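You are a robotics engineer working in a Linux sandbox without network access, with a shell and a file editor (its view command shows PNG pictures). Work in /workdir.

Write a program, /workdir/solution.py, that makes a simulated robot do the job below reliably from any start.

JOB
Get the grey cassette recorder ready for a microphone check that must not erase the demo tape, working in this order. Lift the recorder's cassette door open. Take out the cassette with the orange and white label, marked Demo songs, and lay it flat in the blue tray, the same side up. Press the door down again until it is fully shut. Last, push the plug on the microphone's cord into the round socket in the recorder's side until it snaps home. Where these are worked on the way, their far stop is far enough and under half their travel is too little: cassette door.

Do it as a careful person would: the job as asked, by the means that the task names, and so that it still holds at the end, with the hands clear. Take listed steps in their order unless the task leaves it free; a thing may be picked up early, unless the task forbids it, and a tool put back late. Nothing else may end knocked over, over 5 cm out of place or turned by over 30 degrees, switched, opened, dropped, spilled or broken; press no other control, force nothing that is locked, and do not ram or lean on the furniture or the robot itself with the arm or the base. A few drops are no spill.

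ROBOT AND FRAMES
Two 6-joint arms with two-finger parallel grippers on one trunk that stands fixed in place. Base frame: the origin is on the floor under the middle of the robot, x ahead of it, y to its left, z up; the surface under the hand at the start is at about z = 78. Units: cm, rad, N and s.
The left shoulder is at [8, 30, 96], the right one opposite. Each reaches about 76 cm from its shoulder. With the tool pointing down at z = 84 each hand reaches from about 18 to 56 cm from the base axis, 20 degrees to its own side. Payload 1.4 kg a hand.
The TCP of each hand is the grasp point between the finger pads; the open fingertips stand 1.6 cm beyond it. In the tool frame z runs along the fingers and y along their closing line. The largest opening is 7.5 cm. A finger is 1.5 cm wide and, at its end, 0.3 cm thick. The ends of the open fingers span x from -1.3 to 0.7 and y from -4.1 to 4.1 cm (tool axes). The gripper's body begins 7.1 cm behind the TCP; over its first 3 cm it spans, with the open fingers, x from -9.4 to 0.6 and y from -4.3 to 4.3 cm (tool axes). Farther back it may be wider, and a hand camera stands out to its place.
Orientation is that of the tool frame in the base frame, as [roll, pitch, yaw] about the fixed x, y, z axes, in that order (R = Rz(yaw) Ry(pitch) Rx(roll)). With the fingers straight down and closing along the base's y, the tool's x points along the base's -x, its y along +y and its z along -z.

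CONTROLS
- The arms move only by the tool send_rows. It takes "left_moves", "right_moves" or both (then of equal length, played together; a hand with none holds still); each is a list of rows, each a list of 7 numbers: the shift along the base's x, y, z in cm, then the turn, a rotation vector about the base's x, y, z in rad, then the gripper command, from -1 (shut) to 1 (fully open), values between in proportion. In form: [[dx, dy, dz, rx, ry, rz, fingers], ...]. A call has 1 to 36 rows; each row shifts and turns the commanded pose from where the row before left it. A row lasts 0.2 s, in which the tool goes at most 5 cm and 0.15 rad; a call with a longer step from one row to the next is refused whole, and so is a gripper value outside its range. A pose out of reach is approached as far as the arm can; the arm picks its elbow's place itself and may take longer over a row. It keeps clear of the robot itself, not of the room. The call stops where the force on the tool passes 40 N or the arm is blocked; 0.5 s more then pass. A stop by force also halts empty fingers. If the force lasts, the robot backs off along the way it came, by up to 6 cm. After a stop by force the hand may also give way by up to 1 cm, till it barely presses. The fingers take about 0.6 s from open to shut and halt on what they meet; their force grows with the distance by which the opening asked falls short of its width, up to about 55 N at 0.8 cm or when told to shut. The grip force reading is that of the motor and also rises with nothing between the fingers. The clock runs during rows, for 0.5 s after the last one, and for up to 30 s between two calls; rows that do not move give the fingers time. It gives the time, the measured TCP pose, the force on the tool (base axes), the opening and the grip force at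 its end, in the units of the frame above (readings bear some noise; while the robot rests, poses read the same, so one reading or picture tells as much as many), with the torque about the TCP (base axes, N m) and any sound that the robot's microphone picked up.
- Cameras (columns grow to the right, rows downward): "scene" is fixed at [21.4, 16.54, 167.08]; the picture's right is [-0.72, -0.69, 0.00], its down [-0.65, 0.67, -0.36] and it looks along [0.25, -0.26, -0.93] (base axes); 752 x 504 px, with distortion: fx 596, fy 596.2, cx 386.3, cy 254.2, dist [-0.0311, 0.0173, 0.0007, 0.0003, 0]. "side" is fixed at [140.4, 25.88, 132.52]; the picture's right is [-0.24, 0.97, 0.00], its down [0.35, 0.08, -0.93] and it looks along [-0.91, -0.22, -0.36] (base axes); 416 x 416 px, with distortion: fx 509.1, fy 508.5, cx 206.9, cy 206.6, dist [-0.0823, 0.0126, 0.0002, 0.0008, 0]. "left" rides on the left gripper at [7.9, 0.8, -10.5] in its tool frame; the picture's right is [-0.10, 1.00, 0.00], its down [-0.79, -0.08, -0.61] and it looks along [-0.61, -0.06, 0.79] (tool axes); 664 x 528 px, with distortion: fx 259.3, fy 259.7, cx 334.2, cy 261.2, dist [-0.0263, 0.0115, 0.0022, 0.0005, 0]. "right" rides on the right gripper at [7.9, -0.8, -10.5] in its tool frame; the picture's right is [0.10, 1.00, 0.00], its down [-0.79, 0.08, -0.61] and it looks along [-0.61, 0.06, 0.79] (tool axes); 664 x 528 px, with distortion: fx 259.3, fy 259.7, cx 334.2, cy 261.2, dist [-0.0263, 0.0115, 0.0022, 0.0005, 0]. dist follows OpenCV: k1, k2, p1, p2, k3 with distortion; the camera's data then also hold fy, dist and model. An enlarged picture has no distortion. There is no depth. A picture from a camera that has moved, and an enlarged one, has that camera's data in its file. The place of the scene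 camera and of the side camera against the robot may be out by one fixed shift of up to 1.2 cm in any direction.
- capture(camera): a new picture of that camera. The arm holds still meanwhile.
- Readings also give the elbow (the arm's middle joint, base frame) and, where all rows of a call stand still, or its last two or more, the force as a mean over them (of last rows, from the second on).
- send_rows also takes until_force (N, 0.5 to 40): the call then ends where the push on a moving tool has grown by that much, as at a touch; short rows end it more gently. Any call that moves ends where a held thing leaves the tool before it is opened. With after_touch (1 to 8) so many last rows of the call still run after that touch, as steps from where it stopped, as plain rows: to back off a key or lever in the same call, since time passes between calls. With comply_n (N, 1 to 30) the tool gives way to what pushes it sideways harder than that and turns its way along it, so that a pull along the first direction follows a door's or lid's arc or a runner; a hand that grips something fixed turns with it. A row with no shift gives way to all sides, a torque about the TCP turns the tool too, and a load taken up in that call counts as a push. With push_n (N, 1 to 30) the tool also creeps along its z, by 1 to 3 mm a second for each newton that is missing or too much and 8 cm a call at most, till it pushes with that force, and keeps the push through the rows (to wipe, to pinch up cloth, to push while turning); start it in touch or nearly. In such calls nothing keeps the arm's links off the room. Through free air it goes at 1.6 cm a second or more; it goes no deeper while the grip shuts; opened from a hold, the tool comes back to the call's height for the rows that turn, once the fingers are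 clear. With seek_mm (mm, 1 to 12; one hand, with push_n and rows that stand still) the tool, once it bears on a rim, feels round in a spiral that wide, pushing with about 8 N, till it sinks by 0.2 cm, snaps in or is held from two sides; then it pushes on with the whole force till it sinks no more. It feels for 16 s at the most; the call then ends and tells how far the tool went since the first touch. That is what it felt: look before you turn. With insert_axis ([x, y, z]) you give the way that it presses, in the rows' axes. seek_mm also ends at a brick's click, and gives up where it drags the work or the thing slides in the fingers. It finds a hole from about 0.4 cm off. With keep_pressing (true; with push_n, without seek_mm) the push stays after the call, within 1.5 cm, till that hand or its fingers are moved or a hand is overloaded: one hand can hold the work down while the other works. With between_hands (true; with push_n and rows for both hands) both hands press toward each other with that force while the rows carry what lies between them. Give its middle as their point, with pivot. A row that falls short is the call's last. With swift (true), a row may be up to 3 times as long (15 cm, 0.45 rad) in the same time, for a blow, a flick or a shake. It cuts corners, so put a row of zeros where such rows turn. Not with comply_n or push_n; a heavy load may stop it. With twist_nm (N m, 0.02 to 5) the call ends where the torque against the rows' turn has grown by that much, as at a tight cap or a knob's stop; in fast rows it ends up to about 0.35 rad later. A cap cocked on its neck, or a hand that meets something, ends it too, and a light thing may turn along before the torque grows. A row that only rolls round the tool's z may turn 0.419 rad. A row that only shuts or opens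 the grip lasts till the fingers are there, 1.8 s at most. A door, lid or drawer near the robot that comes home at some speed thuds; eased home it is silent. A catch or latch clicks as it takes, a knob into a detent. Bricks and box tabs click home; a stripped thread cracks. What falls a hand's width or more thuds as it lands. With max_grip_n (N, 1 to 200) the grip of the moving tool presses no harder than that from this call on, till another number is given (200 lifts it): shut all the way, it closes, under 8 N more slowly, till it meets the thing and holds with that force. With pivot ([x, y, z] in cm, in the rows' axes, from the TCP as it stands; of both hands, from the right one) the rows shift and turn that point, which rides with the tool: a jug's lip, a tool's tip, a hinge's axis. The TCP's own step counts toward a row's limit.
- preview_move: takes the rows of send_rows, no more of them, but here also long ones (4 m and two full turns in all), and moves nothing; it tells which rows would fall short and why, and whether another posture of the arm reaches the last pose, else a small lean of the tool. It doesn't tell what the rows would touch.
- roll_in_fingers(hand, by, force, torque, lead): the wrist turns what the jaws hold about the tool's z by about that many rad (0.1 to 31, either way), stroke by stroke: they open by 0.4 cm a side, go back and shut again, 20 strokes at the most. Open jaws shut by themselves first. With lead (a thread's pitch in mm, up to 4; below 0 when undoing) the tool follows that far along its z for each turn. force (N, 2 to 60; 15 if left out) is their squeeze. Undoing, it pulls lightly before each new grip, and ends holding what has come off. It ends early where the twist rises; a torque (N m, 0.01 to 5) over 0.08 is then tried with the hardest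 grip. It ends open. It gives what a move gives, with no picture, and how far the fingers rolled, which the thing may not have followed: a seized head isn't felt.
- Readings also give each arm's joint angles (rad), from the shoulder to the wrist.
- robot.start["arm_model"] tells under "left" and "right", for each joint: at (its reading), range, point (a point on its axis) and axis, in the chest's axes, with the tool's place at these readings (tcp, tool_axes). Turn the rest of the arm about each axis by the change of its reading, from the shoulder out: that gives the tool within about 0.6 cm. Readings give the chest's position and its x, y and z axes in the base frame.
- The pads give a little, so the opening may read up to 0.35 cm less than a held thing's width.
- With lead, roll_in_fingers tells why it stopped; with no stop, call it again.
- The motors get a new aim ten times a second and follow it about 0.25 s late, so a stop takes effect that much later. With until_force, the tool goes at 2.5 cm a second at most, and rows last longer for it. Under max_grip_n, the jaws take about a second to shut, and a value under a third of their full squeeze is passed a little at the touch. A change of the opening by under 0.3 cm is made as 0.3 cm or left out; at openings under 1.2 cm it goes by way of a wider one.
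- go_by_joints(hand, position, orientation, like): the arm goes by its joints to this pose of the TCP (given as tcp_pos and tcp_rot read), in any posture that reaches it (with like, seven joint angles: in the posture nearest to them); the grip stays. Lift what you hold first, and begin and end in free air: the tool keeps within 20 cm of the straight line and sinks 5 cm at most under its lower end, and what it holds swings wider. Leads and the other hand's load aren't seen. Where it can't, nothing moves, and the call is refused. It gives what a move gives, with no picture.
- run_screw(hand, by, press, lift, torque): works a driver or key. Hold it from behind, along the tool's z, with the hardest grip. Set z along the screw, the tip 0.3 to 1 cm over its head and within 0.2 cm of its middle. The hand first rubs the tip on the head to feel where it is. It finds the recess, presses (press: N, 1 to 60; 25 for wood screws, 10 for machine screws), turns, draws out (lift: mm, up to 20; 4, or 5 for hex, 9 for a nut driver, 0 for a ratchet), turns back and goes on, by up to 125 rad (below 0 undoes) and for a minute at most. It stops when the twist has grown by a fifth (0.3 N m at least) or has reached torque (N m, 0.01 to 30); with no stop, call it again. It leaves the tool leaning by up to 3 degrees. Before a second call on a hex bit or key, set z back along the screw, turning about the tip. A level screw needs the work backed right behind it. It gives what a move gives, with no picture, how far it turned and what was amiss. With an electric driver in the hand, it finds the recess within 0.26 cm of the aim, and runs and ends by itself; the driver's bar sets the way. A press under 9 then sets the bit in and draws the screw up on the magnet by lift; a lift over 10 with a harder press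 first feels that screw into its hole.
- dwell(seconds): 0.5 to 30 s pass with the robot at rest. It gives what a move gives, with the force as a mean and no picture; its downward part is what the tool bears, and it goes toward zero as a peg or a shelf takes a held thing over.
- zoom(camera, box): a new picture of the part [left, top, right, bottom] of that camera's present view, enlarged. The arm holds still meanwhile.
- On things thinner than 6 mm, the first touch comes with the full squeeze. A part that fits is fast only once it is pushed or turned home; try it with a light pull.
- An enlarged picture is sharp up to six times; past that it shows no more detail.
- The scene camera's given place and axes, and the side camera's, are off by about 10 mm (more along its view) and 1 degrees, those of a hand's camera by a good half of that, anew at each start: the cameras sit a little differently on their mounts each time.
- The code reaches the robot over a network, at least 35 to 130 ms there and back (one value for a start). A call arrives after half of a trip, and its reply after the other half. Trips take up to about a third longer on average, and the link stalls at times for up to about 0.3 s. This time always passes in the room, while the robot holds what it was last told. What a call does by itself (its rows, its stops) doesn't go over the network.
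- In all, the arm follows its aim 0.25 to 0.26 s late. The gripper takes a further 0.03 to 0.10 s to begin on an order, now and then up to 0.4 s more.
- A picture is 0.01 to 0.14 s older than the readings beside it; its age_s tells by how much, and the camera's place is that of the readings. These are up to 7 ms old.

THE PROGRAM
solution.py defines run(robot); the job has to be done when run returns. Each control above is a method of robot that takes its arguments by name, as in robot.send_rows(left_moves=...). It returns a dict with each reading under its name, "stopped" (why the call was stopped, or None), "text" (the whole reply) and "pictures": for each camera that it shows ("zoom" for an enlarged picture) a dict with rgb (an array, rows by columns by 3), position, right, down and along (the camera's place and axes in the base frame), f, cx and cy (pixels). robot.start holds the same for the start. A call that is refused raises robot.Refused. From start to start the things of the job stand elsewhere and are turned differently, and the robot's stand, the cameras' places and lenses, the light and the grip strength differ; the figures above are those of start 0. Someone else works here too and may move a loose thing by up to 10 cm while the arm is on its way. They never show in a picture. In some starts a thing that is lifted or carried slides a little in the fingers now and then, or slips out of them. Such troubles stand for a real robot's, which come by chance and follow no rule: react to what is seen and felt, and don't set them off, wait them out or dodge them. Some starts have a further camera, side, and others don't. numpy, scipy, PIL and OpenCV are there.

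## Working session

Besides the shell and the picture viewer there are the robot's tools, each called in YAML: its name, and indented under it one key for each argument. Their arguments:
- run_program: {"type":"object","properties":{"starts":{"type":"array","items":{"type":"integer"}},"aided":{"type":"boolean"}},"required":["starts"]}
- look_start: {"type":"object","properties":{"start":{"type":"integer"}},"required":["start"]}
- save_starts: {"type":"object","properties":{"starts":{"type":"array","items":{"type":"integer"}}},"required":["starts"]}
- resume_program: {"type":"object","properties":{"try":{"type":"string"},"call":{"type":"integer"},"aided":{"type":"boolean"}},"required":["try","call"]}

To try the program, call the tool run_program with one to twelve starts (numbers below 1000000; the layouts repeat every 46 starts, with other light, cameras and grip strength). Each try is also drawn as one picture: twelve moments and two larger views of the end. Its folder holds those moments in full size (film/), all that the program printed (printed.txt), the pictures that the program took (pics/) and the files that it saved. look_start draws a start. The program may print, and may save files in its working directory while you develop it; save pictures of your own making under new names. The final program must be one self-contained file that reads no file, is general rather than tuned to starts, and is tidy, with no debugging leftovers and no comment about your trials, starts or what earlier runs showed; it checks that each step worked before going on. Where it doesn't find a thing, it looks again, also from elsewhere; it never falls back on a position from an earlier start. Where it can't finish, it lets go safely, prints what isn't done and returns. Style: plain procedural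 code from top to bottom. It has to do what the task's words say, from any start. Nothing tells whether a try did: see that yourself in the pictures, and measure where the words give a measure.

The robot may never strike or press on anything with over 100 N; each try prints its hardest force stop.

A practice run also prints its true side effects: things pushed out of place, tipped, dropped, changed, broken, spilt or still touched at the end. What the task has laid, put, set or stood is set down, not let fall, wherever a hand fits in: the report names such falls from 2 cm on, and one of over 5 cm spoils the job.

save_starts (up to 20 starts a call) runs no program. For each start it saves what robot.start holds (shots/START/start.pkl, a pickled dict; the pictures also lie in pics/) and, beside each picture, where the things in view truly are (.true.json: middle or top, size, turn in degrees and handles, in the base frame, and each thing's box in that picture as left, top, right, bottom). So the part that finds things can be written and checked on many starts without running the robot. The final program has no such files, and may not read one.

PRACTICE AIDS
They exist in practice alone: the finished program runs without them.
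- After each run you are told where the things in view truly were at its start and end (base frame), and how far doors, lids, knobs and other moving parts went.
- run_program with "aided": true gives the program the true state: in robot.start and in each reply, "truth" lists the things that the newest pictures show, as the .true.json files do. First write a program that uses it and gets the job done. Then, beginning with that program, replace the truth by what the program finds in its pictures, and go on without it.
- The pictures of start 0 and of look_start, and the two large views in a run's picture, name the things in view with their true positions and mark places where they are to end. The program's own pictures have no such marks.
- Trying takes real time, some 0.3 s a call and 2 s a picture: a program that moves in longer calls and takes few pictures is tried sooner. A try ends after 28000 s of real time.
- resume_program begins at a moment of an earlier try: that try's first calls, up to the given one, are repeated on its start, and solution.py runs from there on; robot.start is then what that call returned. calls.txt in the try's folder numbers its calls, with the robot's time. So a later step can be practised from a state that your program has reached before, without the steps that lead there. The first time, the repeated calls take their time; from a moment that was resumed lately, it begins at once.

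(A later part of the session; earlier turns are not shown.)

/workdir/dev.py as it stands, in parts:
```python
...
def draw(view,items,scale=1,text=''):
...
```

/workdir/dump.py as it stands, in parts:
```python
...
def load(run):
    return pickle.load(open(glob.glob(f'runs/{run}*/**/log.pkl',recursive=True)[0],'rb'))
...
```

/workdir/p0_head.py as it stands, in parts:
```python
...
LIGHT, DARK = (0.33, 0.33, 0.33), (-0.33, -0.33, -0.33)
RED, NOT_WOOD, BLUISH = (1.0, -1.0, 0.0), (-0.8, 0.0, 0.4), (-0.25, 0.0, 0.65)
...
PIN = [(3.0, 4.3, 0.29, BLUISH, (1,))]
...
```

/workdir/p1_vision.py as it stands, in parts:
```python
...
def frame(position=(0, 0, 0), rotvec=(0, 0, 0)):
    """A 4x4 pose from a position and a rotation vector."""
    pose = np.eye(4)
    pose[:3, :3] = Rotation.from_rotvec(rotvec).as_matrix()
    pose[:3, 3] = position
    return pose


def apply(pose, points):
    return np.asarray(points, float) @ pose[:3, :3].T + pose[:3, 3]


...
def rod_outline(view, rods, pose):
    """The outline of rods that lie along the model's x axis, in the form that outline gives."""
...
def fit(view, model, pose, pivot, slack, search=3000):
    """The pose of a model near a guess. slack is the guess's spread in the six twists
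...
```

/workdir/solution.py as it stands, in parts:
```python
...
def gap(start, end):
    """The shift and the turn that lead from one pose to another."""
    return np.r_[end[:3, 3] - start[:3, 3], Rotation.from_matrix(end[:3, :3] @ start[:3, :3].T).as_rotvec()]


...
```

```bash
cd /workdir && cat p2_motion.py p3_look.py
```

```text
# ---------------------------------------------------------------- the arms

def tool_pose(spot, heading, tilt, roll=0.0, point=TIP):
    """The tool's pose with its point on the spot, its fingers leaning by tilt towards heading."""
    pose = frame(spot, Rotation.from_euler("ZYZ", [heading, np.pi - tilt, roll]).as_rotvec())
    return pose @ frame(-np.asarray(point, float))


def raised(pose, height):
    return frame((0, 0, height)) @ pose


def inward(hand, pose):
    """The level direction from a pose to the hand's shoulder."""
    way = (SHOULDERS[hand] - pose[:3, 3]) * [1, 1, 0]
    return way / norm(way)


def above(hand, pose, height):
    """The pose raised, and drawn back and leaned as far as it takes to stay in reach."""
    back, least = inward(hand, pose), np.interp(norm(gap(frame(SHOULDERS[hand]), pose)[:2]), (40, 55), (0, 0.35))
    options = []
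    for ease in np.linspace(0, 1, 6):
        lean = frame(pose[:3, 3], 0.03 * ease * height * np.cross(UP, back)) @ frame(-pose[:3, 3])
        options.append(frame(height * (UP + (least + 0.45 * ease) * back)) @ lean @ pose)
    return max(options, key=lambda option: min(reach_margin(hand, option), 2.0))


def leeway(hand, pose):
    """How far the arm is from full stretch (cm) and its joints from their limits (tenths of a rad) at a true pose."""
    axes = arms[hand]["turn"].T @ pose[:3, :3]
    wrist = pose[:3, 3] - arms[hand]["shift"] + axes @ (-4.4, 0, -16.63) - SHOULDERS[hand]
    axes = frame(rotvec=(0, 0, -np.arctan2(wrist[1], wrist[0])))[:3, :3] @ axes
    pitch, side, roll = Rotation.from_matrix(axes[:, [2, 1, 0]] * [1, 1, -1]).as_euler("YZX")
    out, up = norm(wrist[:2]) - 2 - 7.4 * np.cos(pitch), wrist[2] + 7.4 * np.sin(pitch)
    upper, fore = 26.4, 25.2
    bend = np.arccos(np.clip((out ** 2 + up ** 2 - upper ** 2 - fore ** 2) / (2 * upper * fore), -1, 1))
    lean = np.arctan2(out, up) - np.arctan2(fore * np.sin(bend), upper + fore * np.cos(bend))
    nod = pitch - lean - bend + 1.33
    joints = 1.53 - abs(nod), 1.53 - abs(side), 2.05 - abs(roll), 2.8 - bend, lean - 0.04
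    return upper + fore - np.hypot(out, up), 10 * min(joints)


def reach_margin(hand, pose):
    return min(leeway(hand, pose))


def margin(hand, pose):
    """The arm's reach margin at a true pose and just above it; none if the hand would touch anything."""
    boxes = [((0, 0, 0), (99, 99, 1.4)), ((0, 0, 3), (7.5, 12.5, 3))]
    boxes += [((0, 3, 10), (6, 2, 5.5))] * (not door_is_shut())
    points, rooms = zip(*HAND_POINTS)
    points = apply(inv(things["recorder"]) @ pose, points)
    if any((norm((np.abs(points - middle) - half).clip(0), axis=1) < rooms).any() for middle, half in boxes):
        return -np.inf
    return min(reach_margin(hand, pose), reach_margin(hand, raised(pose, 2.5)))


def read_pose(hand):
    return frame(now[hand + "_tcp_pos"], Rotation.from_euler("xyz", now[hand + "_tcp_rot"]).as_rotvec())


def corrected(hand, pose):
    """A pose of the arm's own reckoning, corrected by what the hand's camera last saw."""
    true = frame(pose[:3, 3] + arms[hand]["shift"])
    true[:3, :3] = arms[hand]["turn"] @ pose[:3, :3]
    return true


def hand_pose(hand):
    return corrected(hand, read_pose(hand))


def correct_hand(hand, view, change):
    """Take in that a hand and its view truly lie displaced by change."""
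    true, read = change @ hand_pose(hand), read_pose(hand)
    arms[hand].update(shift=true[:3, 3] - read[:3, 3], turn=true[:3, :3] @ read[:3, :3].T)
    view["pose"] = change @ view["pose"]


def gap(start, end):
    """The shift and the turn that lead from one pose to another."""
    return np.r_[end[:3, 3] - start[:3, 3], Rotation.from_matrix(end[:3, :3] @ start[:3, :3].T).as_rotvec()]


def lead(hand):
    """By how much the command is ahead of the tool, for the joints' friction or what the tool presses on."""
    return gap(read_pose(hand), arms[hand]["command"])


def play(robot, hand, steps, **options):
    """Send steps to the arm, each held back as far as it would take the command to the arm's full stretch."""
    arm, rows = arms[hand], []
    for step in steps:
        command = frame(arm["command"][:3, 3] + step[:3], step[3:]) @ frame(-arm["command"][:3, 3]) @ arm["command"]
        command[:3, 3] += max(0.45 - leeway(hand, corrected(hand, command))[0], 0) * inward(hand, command)
        rows.append([*map(float, gap(arm["command"], command)), arm["grip"]])
        arm["command"] = command
    for first in range(0, len(rows), 36):
        reply = robot.send_rows(**{hand + "_moves": rows[first:first + 36]}, **options)
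        now.clear()
        now.update(reply)
        heard(reply)
        sounds.append(str(now.get("heard")))
        if now["stopped"]:
            for other in arms:      # a stop sets both commands back to where the tools are
                arms[other]["command"] = read_pose(other)
            break


def shift(robot, hand, way, pace=3.0):
    """One straight move by a shift and a turn, at pace cm a row."""
    way = np.r_[way, np.zeros(6 - len(way))]
    count = int(max(norm(way[:3]) / pace, norm(way[3:]) / 0.12)) + 1
    play(robot, hand, [way / count] * count)


def move(robot, hand, target, within=0.8, pace=3.0):
    """Go straight to a pose and make up for the joints' lag. Tells whether the tool got there."""
    far = norm(gap(hand_pose(hand), target)[:3]) > 8
    shift(robot, hand, gap(corrected(hand, arms[hand]["command"]) if far else hand_pose(hand), target), pace)
    aim = hand_pose(hand)[:3, 3]
    for _ in range(8):
        rest = gap(hand_pose(hand), target)
        if now["stopped"] or norm(rest[:3]) < within and norm(rest[3:]) < 0.02 + within / 20:
            return not now["stopped"]
        unanswered = aim - hand_pose(hand)[:3, 3]
        if norm(unanswered) > 2.3:
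            shift(robot, hand, -unanswered)
            break
        step = rest * min(1, 0.8 / norm(rest[:3])) * [1, 1, 1, 0.5, 0.5, 0.5]
        aim += step[:3]
        shift(robot, hand, step, pace)
    note("MISS", None, None, None, hand, gap(hand_pose(hand), target))
    return False


def snapped():
    return any("snap" in sound for sound in sounds)


def creep(robot, hand, target, way, push, force=30.0, aside=None):
    """Creep along a direction up to a pose, steering onto the line through it, or else pressing aside by so
    much a step while the tool keeps to that line. Ends early at a snap, at that force, or where the tool
    stalls while the command runs on by push. Returns the distance that is left."""
    rest = gap(hand_pose(hand), target)
    left = rest[:3] @ way
    unanswered = -1.2       # the joints' friction swallows this much at first
    trace = []
    while left > 0.04 and unanswered < push:
        advance, before = min(0.3, left + 0.05), left
        steer = (0.6 * (rest[:3] - left * way)).clip(-0.4, 0.4) if aside is None else aside
        play(robot, hand, [np.r_[advance * way + steer, 0.4 * rest[3:].clip(-0.05, 0.05)]])
        rest = gap(hand_pose(hand), target)
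        left = rest[:3] @ way
        unanswered = min(unanswered + 0.2, 0) if before - left > 0.4 * advance else unanswered + advance - before + left
        trace.append((advance, before - left, -way @ now[hand + "_contact_force"]))
        strayed = aside is not None and norm(rest[:3] - left * way) > 0.6
        if now["stopped"] or "snap" in sounds[-1] or strayed or -way @ now[hand + "_contact_force"] > force:
            break
    note("creep", None, None, None, rest, lead(hand), Trace(trace))
    return left


def ease_off(robot, hand):
    """Take back most of the command's lead, so that the tool stays in place but no longer presses."""
    ahead = lead(hand)
    if norm(ahead[:3]) > 1.2:
        shift(robot, hand, -ahead * (1 - 0.8 / norm(ahead[:3])), pace=1.0)


def glide(robot, hand, target, way, push=2.0):
    """Creep up to a pose or a light touch. Returns the distance that is left."""
    left = creep(robot, hand, target, way, push)
    if left > 0.04:
        ease_off(robot, hand)
    return left


def travel(robot, hand, target, height=13.0, within=0.8):
    """Go to a pose with the fingertips at least height above the desk on the way."""
    here = hand_pose(hand)
    stops = [above(hand, pose, DESK + height - apply(pose, TIP)[2]) for pose in (here, target)
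             if apply(pose, TIP)[2] < DESK + height - 1 and norm(gap(here, target)[:2]) > 4]
    for stop in stops:
        move(robot, hand, stop, 1.5)
        if now["stopped"]:
            return False
    return move(robot, hand, target, within)


def go_home(robot, hands=tuple(SHOULDERS)):
    for hand in hands:
        if arms[hand]["out"]:
            home = tool_pose((36, 1.15 * SHOULDERS[hand][1], DESK + 13), 0, 0)
            travel(robot, hand, home, within=2.0)
            arms[hand]["out"] = False


def reach_out(robot, hand, target, width):
    """Bring a hand, opened to width, to a pose; the other hand makes way."""
    go_home(robot, [other for other in arms if other != hand])
    arms[hand].update(out=True, grip=2 * width / OPENING - 1)
    travel(robot, hand, target)


def set_grip(robot, hand, width, force=200):
    arms[hand]["grip"] = float(np.clip(2 * width / OPENING - 1, -1, 1))
    play(robot, hand, np.zeros((5, 6)), max_grip_n=force)


def rise(robot, hand, height):
    start = hand_pose(hand)
    shift(robot, hand, 2.5 * UP, pace=0.5)
    move(robot, hand, above(hand, start, height), 0.7, pace=1.5)


# ---------------------------------------------------------------- looking

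def hide(view, corners):
    """Mark what lies behind the hull of these points as not free."""
    view.setdefault("hidden", []).append(apply(inv(view["pose"]), corners))
    hull = cv2.convexHull(project(view, corners).astype(np.int32))
    cv2.fillConvexPoly(view["free"], hull, 0)
    cv2.polylines(view["free"], [hull], True, 0, 5)


def hide_hand(view):
    """Hide what the camera's own gripper and its load cover."""
    hand = view["camera"]
    finger = np.array(FINGER + [(0.9, 2.6, -6.5), (-6.0, 0, -6.5), (0.9, 0, -6.5)]) + [0, now[hand + "_width"] / 2, 0]
    body = [(x, y, -6.5) for x in (1.0, -9.4) for y in (-6, 6)] + [(1.0, -6, -14), (1.0, 6, -14)]
    for corners in (finger, finger * [1, -1, 1], body):
        hide(view, apply(hand_pose(hand), corners))


def take_view(robot, camera):
    view = make_view(robot.capture(camera=camera)["pictures"][camera])
    view["camera"] = camera
    if camera in arms:
        view["pose"] = hand_pose(camera) @ arms[camera]["mount"] @ inv(read_pose(camera)) @ view["pose"]
        hide_hand(view)
    else:
        view["pose"] = things["scene camera"] @ view["pose"]
    return view


def enlarged(robot, view, spot, radius):
    """A sharper view of what lies within radius of the spot."""
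    size = np.array(view["free"].shape[::-1])
    half = size / 2 * np.clip(2 * radius * view["f"] / norm(spot - view["pose"][:3, 3]) / size[1], 1 / 6, 0.95)
    middle = np.clip(project(view, spot), half + 1, size - half - 1)
    box = [int(value) for value in np.r_[middle - half, middle + half]]
    close = make_view(robot.zoom(camera=view["camera"], box=box)["pictures"]["zoom"])
    close.update(camera=view["camera"], pose=view["pose"])
    for corners in view.get("hidden", []):
        hide(close, apply(view["pose"], corners))
    return close


def calibrate_camera(robot, hand):
    """Find how the hand's camera sits against its open fingers."""
    for nudge in ((0, 0, 0), (4, 0, 3), (0, -np.sign(SHOULDERS[hand][1]) * 6, 0), (-6, 0, 0)):
        shift(robot, hand, nudge)
        tool = hand_pose(hand)
        view = enlarged(robot, take_view(robot, hand), apply(tool, (0, 0, -1)), 5.0)
        view["free"][3:-3, 3:-3] = 1
        fingers = finger_outline(now[hand + "_width"])
        seen, support = fit(view, lambda *_: fingers, tool, view["pose"], (0.35, 0.35, 0.65, 0.008, 0.008, 0.008))
        note("fingers", view, seen, support)
        if support > 0.65:
            arms[hand]["mount"] = inv(seen) @ tool @ arms[hand]["mount"]
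            return
    raise Unfinished(f"the {hand} camera doesn't make out its fingers")


def levelled(pose, z):
    return frame((pose[0, 3], pose[1, 3], z), (0, 0, yaw_of(pose)))


def recorder_model():
    return RECORDER + DOOR * int(door_is_shut())


def look_out(robot, hand, offset):
    """A view from high above, towards a place at this offset from the recorder."""
    middle = things["recorder"][:3, 3] if "recorder" in things else WORK_AREA
    way = middle[:2] + offset - SHOULDERS[hand][:2]
    spot = SHOULDERS[hand][:2] + way / norm(way) * np.clip(norm(way) - 10, 28, 50)
    reach_out(robot, hand, tool_pose((*spot, DESK + 17), np.arctan2(way[1], way[0]), radians(30)), OPENING)
    return look(robot, hand) if "recorder" in things else take_view(robot, hand)


def lookouts(robot):
    """Views of the desk: from above with the arms aside, then from the hands at several places."""
    go_home(robot)
    yield take_view(robot, "scene")
    for hand, offset in (("left", (0, -2)), ("right", (-12, -12)), ("right", (0, -26)), ("right", (0, -2)),
                         ("left", (-16, 0)), ("left", (-12, -12))):
        yield look_out(robot, hand, offset)


def survey_recorder(robot):
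    """Find the recorder. Seen from above, it also tells the scene camera's true height and tilt."""
    things.pop("recorder", None)
    for view in lookouts(robot):
        pose, support = find_recorder(view)
        if support > 0.25:
            view = enlarged(robot, view, apply(pose, (0, 0, 5)), 16)
            pose, support = fit(view, recorder_model(), pose, pose, (0.6, 0.6, 0.7, 0.012, 0.012, 0.06))
            note("recorder", view, pose, support)
        if support > 0.4:
            things["recorder"] = levelled(pose, DESK)
            if view["camera"] == "scene":
                things["scene camera"] = things["recorder"] @ inv(pose) @ things["scene camera"]
            return
    raise Unfinished("the recorder is nowhere to be seen")


def look(robot, hand, doubt=1.0):
    """A view from the hand's camera, which also tells from the recorder where the hand truly is."""
    view = take_view(robot, hand)
    slack = np.repeat([doubt if arms[hand]["placed"] else 1.7, 0.04 * doubt], 3)
    seen, support = fit(view, recorder_model(), things["recorder"], frame(hand_pose(hand)[:3, 3]), slack)
    note("look", view, seen, support, gap(hand_pose(hand), things["recorder"] @ inv(seen) @ hand_pose(hand)))
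    view["placed"] = support > SURE["recorder"]
    if view["placed"]:
        correct_hand(hand, view, things["recorder"] @ inv(seen))
        arms[hand]["placed"] = True
    return view


def recognise(robot, view, name):
    """Look for a thing in a view, first where it was last seen. Tells whether it is found, and else forgets it."""
    pose, support = things.pop(name, None), 0.0
    loose = 0.0 if name == "plug" else 0.4 if view.get("placed") else 1.0
    slack = np.array([1.0, 1.0, loose, 0.04 * loose, 0.04 * loose, 0.07])
    if pose is not None:
        pose, support = fit(view, MODELS[name], pose, pose, slack, search=1000)
    if support < SURE[name] + 0.1:
        pose, support = max((pose, support), FINDERS[name](view), key=lambda result: result[1])
    if support > 0.25:
        view = enlarged(robot, view, pose[:3, 3], 7.5)
        pose, support = fit(view, MODELS[name], pose, pose, slack * [0.3, 0.3, 1, 1, 1, 0.5], search=400)
        if name == "cassette" and support < 0.75:
            leaning = fit(view, CASSETTE, pose, pose, (0.6, 0.6, 1.0, 0.2, 0.2, 0.05), search=1000)
            if leaning[1] > support + 0.1:
                pose, support = leaning
    note(name, view, pose, support)
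    if support > SURE[name]:
        things[name] = pose
    return name in things


def seek(robot, name):
    """Tells whether a thing's place is known, after looking for it from one place after another if need be."""
    return name in things or any(recognise(robot, view, name) for view in lookouts(robot))


def locate(robot, name):
    if not seek(robot, name):
        raise Unfinished(f"the {name} is nowhere to be seen")


def sight(robot, hand, name):
    """From well above a thing, see where it lies now. Tells whether that is about where it was thought to be."""
    expected = things[name]
    if not recognise(robot, look(robot, hand), name):
        return False
    change = gap(expected, things[name])
    return norm(change[:3]) < 2.0 and norm(change[3:]) < 0.2


def home_in(robot, hand, name, view=None):
    """From close by, correct the hand's place against a thing. Tells whether the thing is still there."""
    view = view or take_view(robot, hand)
    slack = (0.35, 0.35, 0, 0, 0, 0.02) if name == "plug" else (0.35, 0.35, 0.3, 0.012, 0.012, 0.02)
    seen, support = fit(view, MODELS[name], things[name], things[name], slack, search=1000)
    note(name + " near", view, seen, support, gap(seen, things[name]))
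    if support < SURE[name] - (0.15 if name == "plug" else 0.05):
        return False
    correct_hand(hand, view, things[name] @ inv(seen))
    return True


def free_spots(view):
    """Places on the bare desk that take the cassette and the fingers, each with its room to spare."""
    grid = np.stack(np.meshgrid(np.arange(25, 75, 0.25), np.arange(-35, 35, 0.25), DESK, indexing="ij"), -1)[:, :, 0]
    image = sample(view["image"], project(view, grid)) + 8
    grey = image.mean(2)
    warmth = cv2.GaussianBlur((image[..., 0] - image[..., 2]) / grey, (0, 0), 1)
    wood = warmth > 0.45 * np.median(warmth[warmth > 0.25])
    wood &= grey > 0.45 * cv2.morphologyEx(grey, cv2.MORPH_CLOSE, np.ones((9, 9)))
    fits = cv2.erode(wood.astype(np.uint8), np.ones((41, 33)), borderValue=0)
    room = cv2.distanceTransform(fits, cv2.DIST_L2, 3)[::2, ::2] / 4
    return grid[::2, ::2][room > 0], room[room > 0]
```

```bash
cd /workdir && cat dbg.py && cat t39.py && cat dev.py | head -120 && cat build.sh final.sh mkres.py
```

```text
import pickle
LOG = []
def note(tag, view=None, pose=None, support=None, *more):
    entry = dict(tag=tag, pose=pose, support=support, more=more, now={k: v for k, v in now.items() if k != "pictures"},
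                 arms=pickle.loads(pickle.dumps(arms)), things=pickle.loads(pickle.dumps(things)))
    if view is not None:
        entry["view"] = {k: (v.astype(np.uint8) if k == "image" else v) for k, v in view.items() if isinstance(k, str) and k != "linear"}
    with open("log.pkl", "ab") as file:
        pickle.dump(entry, file)


def snap(robot, cam, spot, r, tag):
    if cam != "side":
        note(tag, enlarged(robot, take_view(robot, cam), np.array(spot, float), r))


def heard(reply):
    extra = [l for l in reply["text"].split("\n") if not l.startswith(("left", "right", "chest", "t:", "stops so")) and l.strip()]
    if extra:
        note("TEXT", None, None, None, " / ".join(extra)[:300], [k for k in reply if not k.startswith(("left", "right", "chest")) and k not in ("t", "text", "pictures", "stopped")])


def Trace(t):
    return {"trace": np.array(t), "by": __import__("inspect").stack()[2].function + "/" + __import__("inspect").stack()[3].function}


def firm(robot, aside, steps=22, adv=0.3, rot=0.4):
    R = things["recorder"][:3, :3]; way = R[:, 0]
    target = hand_pose("left"); out = []
    for k in range(steps):
        rest = gap(hand_pose("left"), target)
        play(robot, "left", [np.r_[adv * way + R @ np.array(aside, float), rot * rest[3:].clip(-0.05, 0.05)]])
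        g = gap(target, hand_pose("left"))
        out.append("%.2f,%.2f,%.2f %d,%d,%d r%d,%d" % (*g[:3], *np.round(now["left_contact_force"]), now["right_contact_force"][0], now["right_contact_force"][2]))
        if now["stopped"] or snapped() or g[0] > 1.6: break
    print(" | ".join(out), now.get("heard"), now["stopped"], lead("left").round(2))


def wiggle(robot, tag, size=1.2):
    start = hand_pose("left"); out = []
    for d in ((0, 1, 0), (0, -1, 0), (0, -1, 0), (0, 1, 0), (0, 0, 1), (0, 0, -1), (0, 0, -1), (0, 0, 1)):
        shift(robot, "left", size * np.array(d, float), pace=0.4)
        out.append("%.2f,%.2f,%.2f" % tuple(gap(start, hand_pose("left"))[:3]))
    print(tag, " | ".join(out), now.get("heard"))


def probe(robot, grip, offsets):
    way = things["recorder"][:3, 0]
    for dy, dz in offsets:
        off = frame((0, dy, dz))
        move(robot, "left", off @ socket_pose(grip, 0.8), 0.3)
        left = creep(robot, "left", off @ socket_pose(grip, 4.7), way, 1.0)
        a = gap(socket_pose(grip, 0), hand_pose("left"))[:3]
        shift(robot, "left", (0.6, 0, -1.5), pace=0.4)
        b = gap(socket_pose(grip, 0), hand_pose("left"))[:3]
        print((dy, dz), a.round(2), b.round(2), now.get("heard"))
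        shift(robot, "left", (-2.5, 0, 1.5), pace=0.6)


def angles(robot, grip, pitches):
    way = things["recorder"][:3, 0]
    for pitch in pitches:
        g = frame((1.5, 0, 0), (0, radians(pitch) * 0.825, radians(pitch) * 0.565)) @ frame((-1.5, 0, 0)) @ grip
        off = frame((0, -0.1, 0.1))
        move(robot, "left", off @ socket_pose(g, 0.0), 0.3)
        creep(robot, "left", off @ socket_pose(g, 4.7), way, 1.0)
        print(pitch, "stall", gap(socket_pose(g, 0), hand_pose("left")).round(2), now.get("heard"))
        if snapped(): return
        firm(robot, (0, 0, 0), 11)
        if snapped(): return
        ease_off(robot, "left")
        shift(robot, "left", (-2.5, 0, 0.5), pace=0.6)


def jabs(robot, grip, sizes, back=0.35):
    way = things["recorder"][:3, 0]
    P = lambda t: print(t, gap(socket_pose(grip, 0), hand_pose("left"))[:3].round(2), lead("left")[:3].round(1), np.round(now["left_contact_force"]), now.get("heard"), now["stopped"], end=" | ")
    off = frame((0, -0.12, 0.05))
    move(robot, "left", off @ socket_pose(grip, 0.0), 0.3)
    creep(robot, "left", off @ socket_pose(grip, 4.7), way, 1.0); P("stall")
    seat = hand_pose("left")
    for size in sizes:
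        if snapped(): return
        creep(robot, "left", frame(-(back + 0.1) * way) @ seat, -way, 3.0); P("back")
        play(robot, "left", [np.r_[size * way, 0, 0, 0]]); P("jab %s" % size); print()


def preload(robot, n):
    start = hand_pose("right"); out = []
    for k in range(n):
        play(robot, "right", [np.r_[-0.3 * start[:3, 2], 0, 0, 0]] + [np.zeros(6)] * 5)
        out.append("%.2f,%.2f,%.2f %.1f,%.1f,%.1f" % (*gap(start, hand_pose("right"))[:3], *now["right_contact_force"]))
    print(start[:3, 2].round(2), " | ".join(out), lead("right").round(2))


def firm2(robot, aside, steer=0.0, steps=24, adv=0.3, rot=0.4):
    R = things["recorder"][:3, :3]; way = R[:, 0]
    target = hand_pose("left"); out = []
    for k in range(steps):
        rest = gap(hand_pose("left"), target)
        side = rest[:3] - (rest[:3] @ way) * way
        play(robot, "left", [np.r_[adv * way + R @ np.array(aside, float) + (steer * side).clip(-0.4, 0.4), rot * rest[3:].clip(-0.05, 0.05)]])
        g = gap(target, hand_pose("left"))
        stop = now["stopped"] or snapped() or g[0] > 1.6 or norm(g[1:3]) > 0.9
        if k % 2 or stop:
            out.append("%.2f,%.2f,%.2f %d,%d,%d r%d,%d" % (*g[:3], *np.round(now["left_contact_force"]), now["right_contact_force"][0], now["right_contact_force"][2]))
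        if stop: break
    print(" | ".join(out), now.get("heard"), now["stopped"], lead("left").round(2))


def firm3(robot, aside, steer=0.0, steps=12, adv=0.6, rot=0.6, still=6):
    R = things["recorder"][:3, :3]; way = R[:, 0]
    target = hand_pose("left"); out = []
    for k in range(steps):
        rest = gap(hand_pose("left"), target)
        side = rest[:3] - (rest[:3] @ way) * way
        play(robot, "left", [np.r_[adv * way + R @ np.array(aside, float) + (steer * side).clip(-0.4, 0.4), rot * rest[3:].clip(-0.08, 0.08)] / 2] * 2 + [np.zeros(6)] * still)
        g = gap(target, hand_pose("left"))
        stop = now["stopped"] or snapped() or g[0] > 1.2 or norm(g[1:3]) > 0.9
        out.append("%.2f,%.2f,%.2f %d,%d,%d a%d,%d,%d w%.2f" % (*g[:3], *np.round(now["left_contact_force"]), *np.degrees(g[3:]).round(), now["left_width"]))
        if k in (0, 5) or stop: snap(robot, "left", apply(things["recorder"], SOCKET), 3.0, "push")
        if stop: break
    print(" | ".join(out), now.get("heard"), now["stopped"], lead("left").round(2))


def harder(robot, n):
    start = hand_pose("right"); out = []; ld = lead("right")
    for k in range(n):
        rest = gap(hand_pose("right"), start)
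        step = 0.5 * ld / abs(ld[2]) + np.r_[0.6 * rest[:2], 0, 0.4 * rest[3:]]
        play(robot, "right", [step] + [np.zeros(6)] * 3)
        out.append("%.1f,%.1f,%.1f L%.1f F%.0f,%.0f,%.0f" % (*gap(start, hand_pose("right"))[:3], norm(lead("right")[:3]), *now["right_contact_force"]))
        if now["stopped"]: break
    print(" | ".join(out), lead("right").round(2), now["stopped"])


def scan(robot, grip, turns, steps=12, dy=-0.15):
    way = things["recorder"][:3, 0]
    for pitch, yaw in turns:
        axis = frame(rotvec=(0.6, 0, 0))[:3, :3] @ radians([0, pitch, yaw])
        g = frame((1.5, 0, 0), axis) @ frame((-1.5, 0, 0)) @ grip
        off = frame((0, dy, 0.05))
        move(robot, "left", off @ socket_pose(g, 1.0), 0.3)
        creep(robot, "left", off @ socket_pose(g, 4.7), way, 1.0)
        target = hand_pose("left"); a = gap(socket_pose(g, 0), target)[:3].round(2)
        for k in range(steps):
            if snapped(): break
            rest = gap(hand_pose("left"), target)
            play(robot, "left", [np.r_[0.3 * way + (0, 0.1, 0), 0.4 * rest[3:].clip(-0.05, 0.05)]])
            if norm(rest[1:3]) > 0.6 or rest[0] < -0.42: break
        print((pitch, yaw), a, k, gap(target, hand_pose("left"))[:3].round(2), lead("left")[:3].round(1), snapped())
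        if snapped(): return
        ease_off(robot, "left")
        shift(robot, "left", (-2.0, 0, 0.3), pace=0.6)


def true_plug(robot, tag=""):
    T = {t["name"]: t for t in robot.capture(camera="left")["truth"]["things"]} if 0 else None
    r = robot.capture(camera="left")["truth"]
    T = {t["name"]: t for t in (r["things"] if isinstance(r, dict) else r)}
    p = T.get("microphone plug", {})
    print(tag, p.get("centre"), p.get("yaw"), p.get("tilt"), p.get("foot_top_z"), "F", np.round(now["left_contact_force"]), "L", lead("left")[:3].round(1), "snap" * snapped(), now["stopped"] or "")


def study(robot, raise_by, aside, steps=12):
    grip = tool_pose((-0.3, 0, -0.42), 0, radians(35))
    look(robot, "left", 0.6)
    aimed = aim_pin(robot, grip)
    true_plug(robot, "aim %s" % np.degrees(gap(np.eye(4), grip @ inv(aimed))[3:]).round(1))
    g = frame((2.4, 0, 0), (0, -radians(raise_by), 0)) @ frame((-2.4, 0, 0)) @ aimed
    axes = things["recorder"][:3, :3]
    line = frame(axes @ (0, 0, 0.05))
    move(robot, "left", line @ socket_pose(g, -0.5), 0.3, pace=1.0)
    creep(robot, "left", line @ socket_pose(g, 2.0), axes[:, 0], push=1.0); true_plug(robot, "free")
    creep(robot, "left", line @ socket_pose(g, 4.8), axes[:, 0], push=1.0); true_plug(robot, "stall")
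    shift(robot, "left", axes @ (0.6, 0, -1.8), pace=0.4); true_plug(robot, "nudge")
    shift(robot, "left", 1.4 * UP, pace=0.5); true_plug(robot, "up")
    target = hand_pose("left")
    for k in range(steps):
        if snapped() or now["stopped"]: break
        rest = gap(hand_pose("left"), target)
        play(robot, "left", [np.r_[0.3 * axes[:, 0] + aside, 0.4 * rest[3:].clip(-0.05, 0.05)]])
        if k % 2 or snapped(): true_plug(robot, "%d %s" % (k, gap(target, hand_pose("left"))[:3].round(2)))
from lg import *
import os
out=[]
for d in sorted(glob.glob('runs/0[2-6]*')):
    if int(d[5:8])<26 or not os.path.exists(d+'/log.pkl'): continue
    L=entries(d[5:])
    for i,e in enumerate(L):
        if e['tag']=='pin': out.append((d[5:],i,e))
print(len(out));pickle.dump(out,open('/tmp/pins.pkl','wb'))
for r,i,e in out: print(r,i,round(e['support'],2),fm(e['more'][0]),end=' | ')
import pickle,glob,time,json,sys
for _f in ("p0_head","p1_vision","p2_motion","p3_look","p4_job"): exec(open(f"/workdir/{_f}.py").read())
things.update({"scene camera": np.eye(4), "door": 0.0, "failed picks": 0})
for _h in SHOULDERS: arms[_h] = {"shift": np.zeros(3), "turn": np.eye(3), "mount": np.eye(4), "grip": 1.0, "out": False, "placed": False}
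def note(*a): pass
from dump import load,grid
from summ import things as truth
np.set_printoptions(precision=2,suppress=True,linewidth=170)
def draw(view,items,scale=1,text=''):
    im=(255*(view['image'][...,::-1]/255)**.75).astype(np.uint8).copy()
    im[view['free']==0]//=2
    im=cv2.resize(im,None,fx=scale,fy=scale,interpolation=cv2.INTER_CUBIC if scale>=1 else cv2.INTER_AREA)
    for parts,pose,col in items:
        e=parts(view,pose) if callable(parts) else outline(view,parts,pose,4)
        if len(e[0])==0: continue
        for u in edge_pixels(view,e,pose)[0]:
            if np.abs(u).max()<5000: cv2.circle(im,tuple(np.round(((u+.5)*scale-.5)*16).astype(int)),14,col,-1,cv2.LINE_AA,4)
    cv2.putText(im,text,(5,18),0,.6,(0,255,255),2)
    return im
def tcp(r,h):
    T=np.eye(4);T[:3,:3]=Rotation.from_euler('xyz',r[h+'_tcp_rot']).as_matrix();T[:3,3]=r[h+'_tcp_pos'];return T
def rv(T): return np.degrees(Rotation.from_matrix(T[:3,:3]).as_rotvec())
def placed(parts,T,tint=True):
    return [(apply(T,m),h,r,t if tint else None) for m,h,r,t in parts]
#!/bin/bash
cd /workdir; cat p0_head.py p1_vision.py p2_motion.py p3_look.py p4_job.py dbg.py "$@" > solution.py; python3 -m pyflakes solution.py 2>/dev/null; python3 -c "import ast;ast.parse(open('solution.py').read())"
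#!/bin/bash
# builds solution.py without the development notes
cd /workdir; cat p0_head.py p1_vision.py p2_motion.py p3_look.py p4_job.py | grep -vE '^\s*(note\(|heard\(|trace\b|else: note\(|for view in views: note\()' | python3 -c "
import sys,re
s=re.sub(r'\n{4,}','\n\n\n',sys.stdin.read()).rstrip()+'\n'
open('solution.py','w').write(s)"
python3 -c "import ast;ast.parse(open('solution.py').read())"; grep -nE 'note\(|heard\(|trace|snap\(' solution.py; awk 'length>120{print FILENAME": "FNR": "length}' solution.py; wc -l solution.py
# python3 mkres.py RUN idx "code": driver that restores my state at log entry idx; prints the call number
from lg import *
import base64,os
e=entries(sys.argv[1])[int(sys.argv[2])]
st=base64.b64encode(pickle.dumps((e['arms'],e['things']))).decode()
body=sys.argv[3].replace(';;','\n    ')
open('er.py','w').write(f'''

def run(robot):
    import base64
    now.update(robot.start);a,t=pickle.loads(base64.b64decode("{st}"));arms.update(a);[x.setdefault('command',read_pose(k)) for k,x in arms.items()];things.update({{"failed picks":0}});things.update(t)
    {body}
''')
os.system('./build.sh er.py')
d=sorted(glob.glob(f'runs/{sys.argv[1]}*'))[0]
c=[l.split() for l in open(d+'/calls.txt') if l[0].isdigit() and 'send_rows' in l]
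print(d,[x[0] for x in c if abs(float(x[1])-e['now']['t'])<.11])
```

```bash
cd /workdir && cat lg.py | head -60 && python3 - <<'E'
from lg import *
P=pickle.load(open('/tmp/pins.pkl','rb'))
print(len(P))
ims=[]
for r,i,e in P[::3][:12]:
    v=dict(e['view']); v['image']=v['image'].astype(np.float32)
    im=draw(v,[(pin_outline,e['pose'],(0,255,0))],0.7,f"{r} {e['support']:.2f}")
    ims.append(im)
print(ims[0].shape)
rows=[np.hstack(ims[k:k+4]) for k in range(0,12,4)]
cv2.imwrite('v/d.png',np.vstack(rows))
E
```

```text
from dev import *
def entries(run):
    f=open(sorted(glob.glob(f'runs/{run}*/**/log.pkl',recursive=True))[0],'rb');L=[]
    while True:
        try: e=pickle.load(f)
        except EOFError: return L
        if 'view' in e: e['view']['image']=e['view']['image'].astype(np.float32)
        L.append(e)
def fm(x):
    if isinstance(x,np.ndarray) and x.shape==(6,): return f'{x[:3]} {np.degrees(x[3:]).round(1)}'
    if isinstance(x,np.ndarray) and x.shape==(4,4): return f'{x[:3,3]} y{np.degrees(yaw_of(x)):.1f}'
    if isinstance(x,(float,np.floating)): return f'{x:.2f}'
    if isinstance(x,dict) and 'trace' in x: return x['by']+(' '+' '.join(f'{m*100:.0f}/{f:.0f}' for a,m,f in x['trace']) if '-t' in sys.argv else '')
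    return str(x)
def line(i,e):
    n=e['now'];h=e.get('view',{}).get('camera','')
    fs=' '.join(f"{k[0]}:{n[k+'_width']:.2f}{n[k+'_contact_force']}" for k in('left','right') if '-f' in sys.argv)
    return f"{i} t{n['t']} {e['tag']} {h} "+' '.join(fm(x) for x in (e['pose'],e['support'],*e['more']) if x is not None)+f" {fs} {n.get('stopped') or ''}"
def picture(i,e):
    v=e['view'];t=e['tag'].split()[0];P=e['pose'];it=[]
    M={'cassette':CASSETTE,'tray':TRAY,'plug':plug_outline,'look':RECORDER+DOOR,'recorder':RECORDER+DOOR,'door':DOOR,'socket':socket_outline,'pin':plug_outline}
    if P is not None and '-n' not in sys.argv:
        if t in M: it=[(M[t],P,(0,255,0))]
        if t=='fingers': it=[(lambda *_:finger_outline(e['now'][v['camera']+'_width']),P,(0,255,0))]
    if '-n' in sys.argv: v['free'][:]=1
    return draw(v,it,text=f"{i} {e['tag']}")
if __name__=='__main__':
    L=entries(sys.argv[1]);a=[x for x in sys.argv[2:] if x[0]!='-']
    if not a or ':' in a[0]:
        lo,hi=[int(x) if x else None for x in (a[0] if a else ':').split(':')]
        for i,e in list(enumerate(L))[lo:hi]: print(line(i,e))
    else: grid([picture(int(i),L[int(i)]) for i in a],2,'v/d.png')
36
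(367, 465, 3)
```

View /workdir/v/d.png

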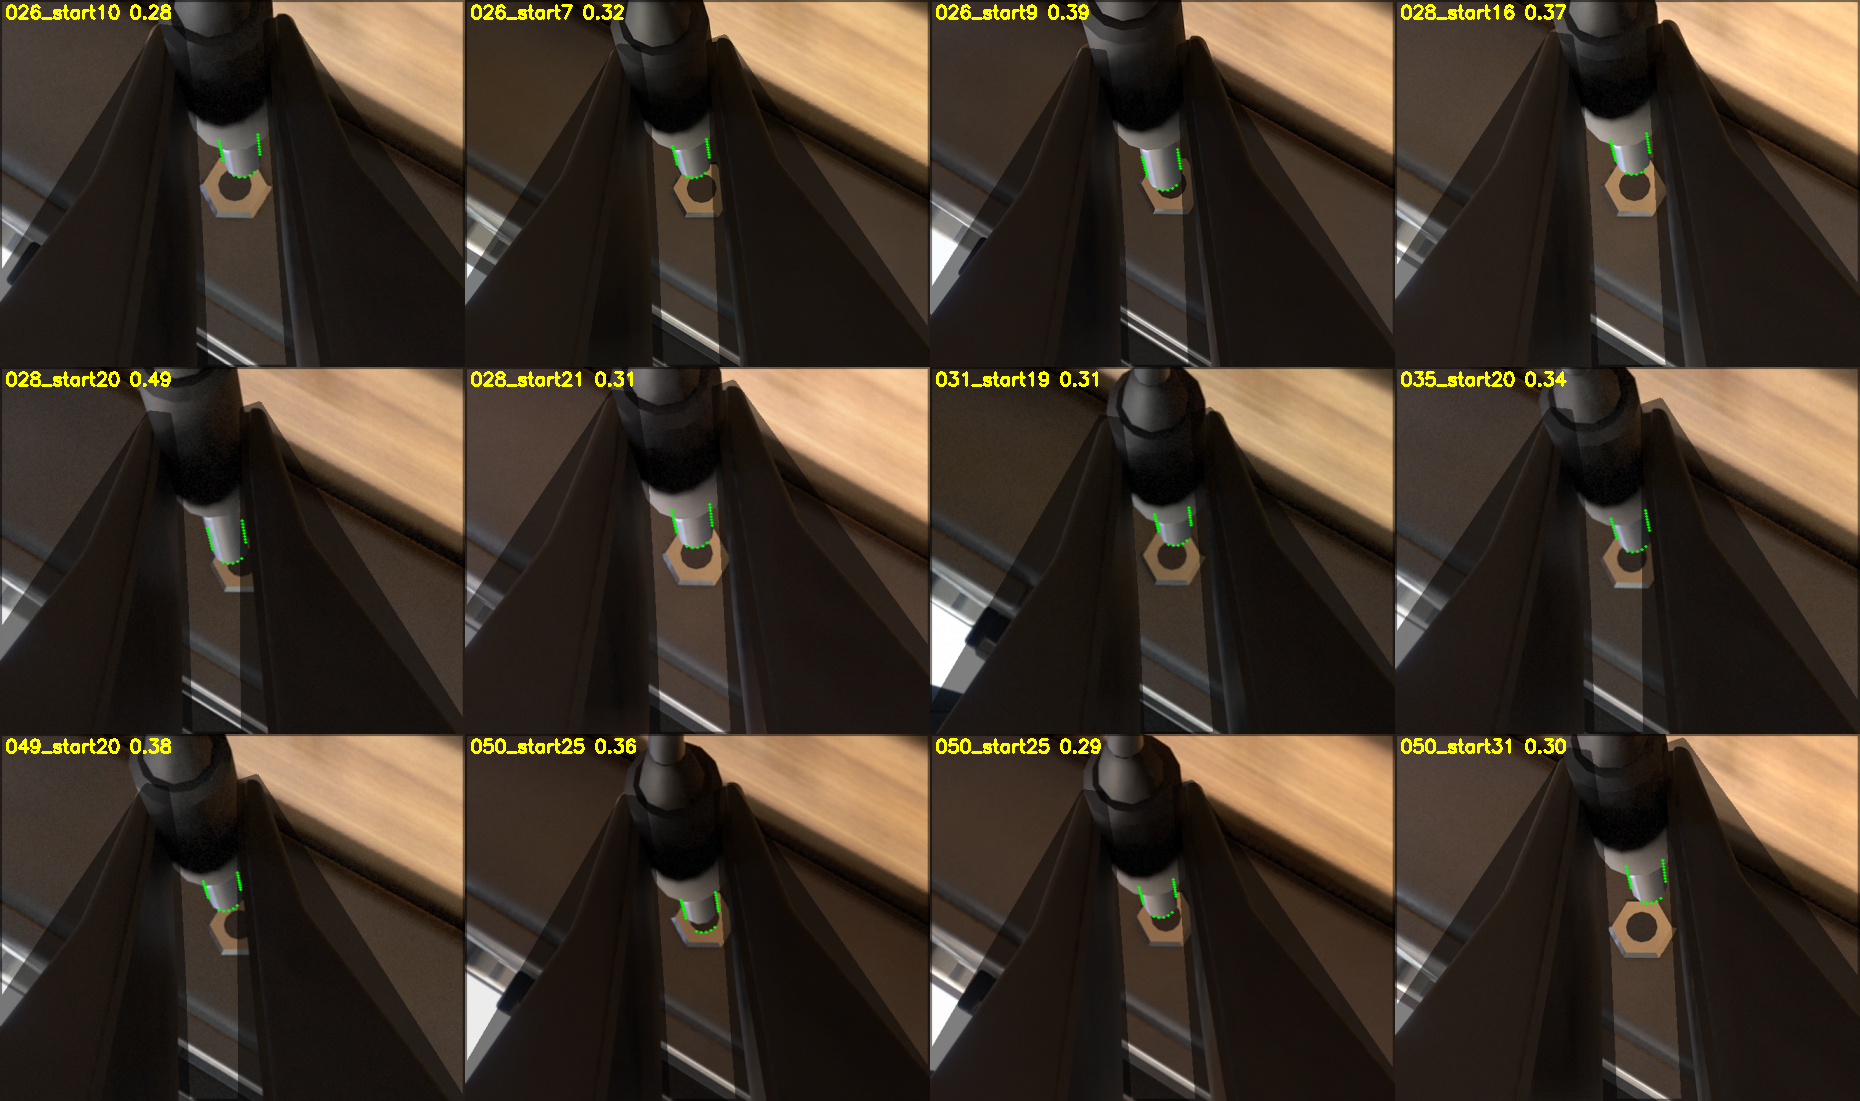

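```bash
cd /workdir && cat > t40.py <<'E'
from lg import *
P=pickle.load(open('/tmp/pins.pkl','rb'))
def mk(xc,rc=0.6,tipx=4.3,rp=0.29):
    def shape(view,pose):
        pts,tan,tint=rod_outline(view,[(3.0,tipx,rp,BLUISH,(1,)),(xc,xc,rc,DARK,(1,))],pose)
        return pts,tan,tint
    return shape
def arcs(view,pose,x,r,tint,angles):
    eye=apply(inv(pose),view['pose'][:3,3]);axis=np.array([1.,0,0]);toward=np.array([0,eye[1],eye[2]])/norm(eye[1:]);aside=np.cross(axis,toward)
    a=np.array(angles)[:,None]
    pts=x*axis+r*(np.cos(a)*toward+np.sin(a)*aside);tan=np.cos(a)*aside-np.sin(a)*toward
    flip=np.sign((np.cross(tan,pts-eye)*axis).sum(1))
    return pts,tan*flip[:,None],np.tile(tint,(len(pts),1))
def mk2(xc,rc=0.59):
    def shape(view,pose):
        A=rod_outline(view,PIN,pose);B=arcs(view,pose,xc,rc,DARK,np.linspace(-0.9,0.9,9));C=arcs(view,pose,4.3,0.29,BLUISH,[-.75,-.45,-.15,.15,.45,.75])
        return tuple(np.vstack(x) for x in zip(A,B,C))
    return shape
if __name__=='__main__':
  for xc in (1.2,1.3,1.4):
    out=[];ims=[]
    for r,i,e in P:
        v=e['view'];v['image']=v['image'].astype(np.float32)
        tw=e['more'][0];plug=e['pose']@inv(frame(tw[:3],tw[3:]))
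        s,sup=fit(v,mk2(xc),plug,plug,(0.25,0.05,0.1,0,0.06,0.03),search=1000)
        g=gap(np.eye(4),inv(plug)@s);out.append([g[0],g[1],g[2],*np.degrees(g[4:]),sup,np.degrees(tw[4])])
        ims.append(draw(v,[(mk2(xc),s,(0,255,0))],1,f"{r} {sup:.2f} p{np.degrees(g[4]):.1f}")[:400,170:490])
    out=np.array(out);print(xc,np.median(out,0),out.std(0))
    if xc==1.3:
        for (r,i,e),o in zip(P,out): print(r,i,o)
        cv2.imwrite('v/d.png',np.vstack([np.hstack(ims[::2][k:k+6]) for k in (0,6,12)]))
E
python3 t40.py
```

```text
1.2 [-0.08 -0.01 -0.02 -2.27 -0.54  0.39 -1.18] [0.08 0.01 0.04 1.42 0.46 0.04 1.45]
1.3 [-0.09 -0.01 -0.02 -2.43 -0.51  0.38 -1.18] [0.07 0.01 0.03 1.4  0.44 0.05 1.45]
026_start10 75 [-0.16 -0.01 -0.05 -2.43 -0.43  0.31 -1.05]
026_start11 74 [-0.18  0.   -0.08 -0.13  0.48  0.42  1.52]
026_start5 76 [-0.15 -0.02 -0.06 -1.69 -0.92  0.38 -0.23]
026_start7 84 [-0.07 -0.02 -0.   -1.11 -0.57  0.35 -0.72]
026_start7 90 [-0.1  -0.01 -0.03 -2.17 -0.66  0.35 -1.29]
026_start8 76 [-0.23 -0.   -0.09 -2.32 -0.22  0.39 -0.24]
026_start9 81 [-0.09 -0.01 -0.01 -3.53 -0.5   0.46 -2.76]
028_start14 84 [-0.09 -0.01 -0.01 -0.15 -0.74  0.41  0.31]
028_start15 74 [-0.05 -0.    0.   -0.85 -0.18  0.37 -0.63]
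028_start16 85 [-0.05 -0.   -0.   -0.27 -0.16  0.38 -0.09]
028_start17 74 [-0.15 -0.01 -0.04 -3.27 -0.75  0.36 -1.94]
028_start19 140 [-0.14  0.   -0.07 -2.47  0.66  0.39 -0.99]
028_start20 130 [-0.09 -0.02 -0.01 -5.4  -1.24  0.47 -4.56]
028_start20 136 [-0.03 -0.03  0.03 -4.95 -0.91  0.55 -4.79]
028_start20 154 [-0.07 -0.02 -0.01 -2.13 -0.52  0.36 -1.56]
028_start21 77 [-0.23 -0.01 -0.07 -3.64 -0.63  0.35 -1.71]
031_start14 78 [-0.34 -0.02 -0.11 -2.81 -0.63  0.38  0.2 ]
031_start18 78 [-0.06 -0.   -0.01 -0.68  0.09  0.34 -0.24]
031_start19 89 [-0.1  -0.01 -0.05 -2.55  0.66  0.4  -1.36]
031_start20 129 [-0.09 -0.01 -0.03 -2.94 -0.09  0.39 -1.95]
031_start20 137 [-0.04 -0.02  0.01 -3.94 -0.68  0.41 -3.58]
035_start20 24 [-0.05 -0.02  0.   -3.05 -0.51  0.4  -2.62]
035_start20 44 [-0.03 -0.02  0.01  0.01 -0.71  0.4   0.05]
035_start20 64 [-0.06 -0.01 -0.02 -0.82 -0.48  0.43 -0.26]
049_start20 12 [-0.06 -0.03  0.    0.85 -1.23  0.41  0.94]
050_start22 78 [-0.   -0.01  0.01 -0.74 -0.32  0.41 -0.76]
050_start24 88 [-0.13 -0.01 -0.03 -3.16 -0.82  0.32 -2.1 ]
050_start25 76 [-0.17  0.   -0.07 -2.84  0.07  0.34 -3.14]
050_start25 84 [-0.11 -0.01 -0.03 -2.76 -0.32  0.31 -1.79]
050_start25 91 [-0.05  0.   -0.02 -2.55 -0.48  0.31 -1.98]
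050_start25 109 [-0.13 -0.   -0.05 -1.93  0.06  0.35 -0.75]
050_start28 76 [-0.01 -0.    0.01 -4.28 -0.77  0.45 -4.01]
050_start31 100 [-0.09 -0.01 -0.02 -1.61 -0.57  0.32 -0.89]
050_start31 125 [-0.03 -0.01  0.01 -2.59 -0.6   0.35 -2.32]
059_start25 2 [-0.13  0.01 -0.06 -2.42 -0.12  0.34 -1.07]
060_start25 2 [-0.13  0.   -0.05 -2.43 -0.13  0.32 -3.02]
1.4 [-0.09 -0.01 -0.02 -2.35 -0.52  0.37 -1.18] [0.08 0.01 0.04 1.53 0.41 0.06 1.45]
```

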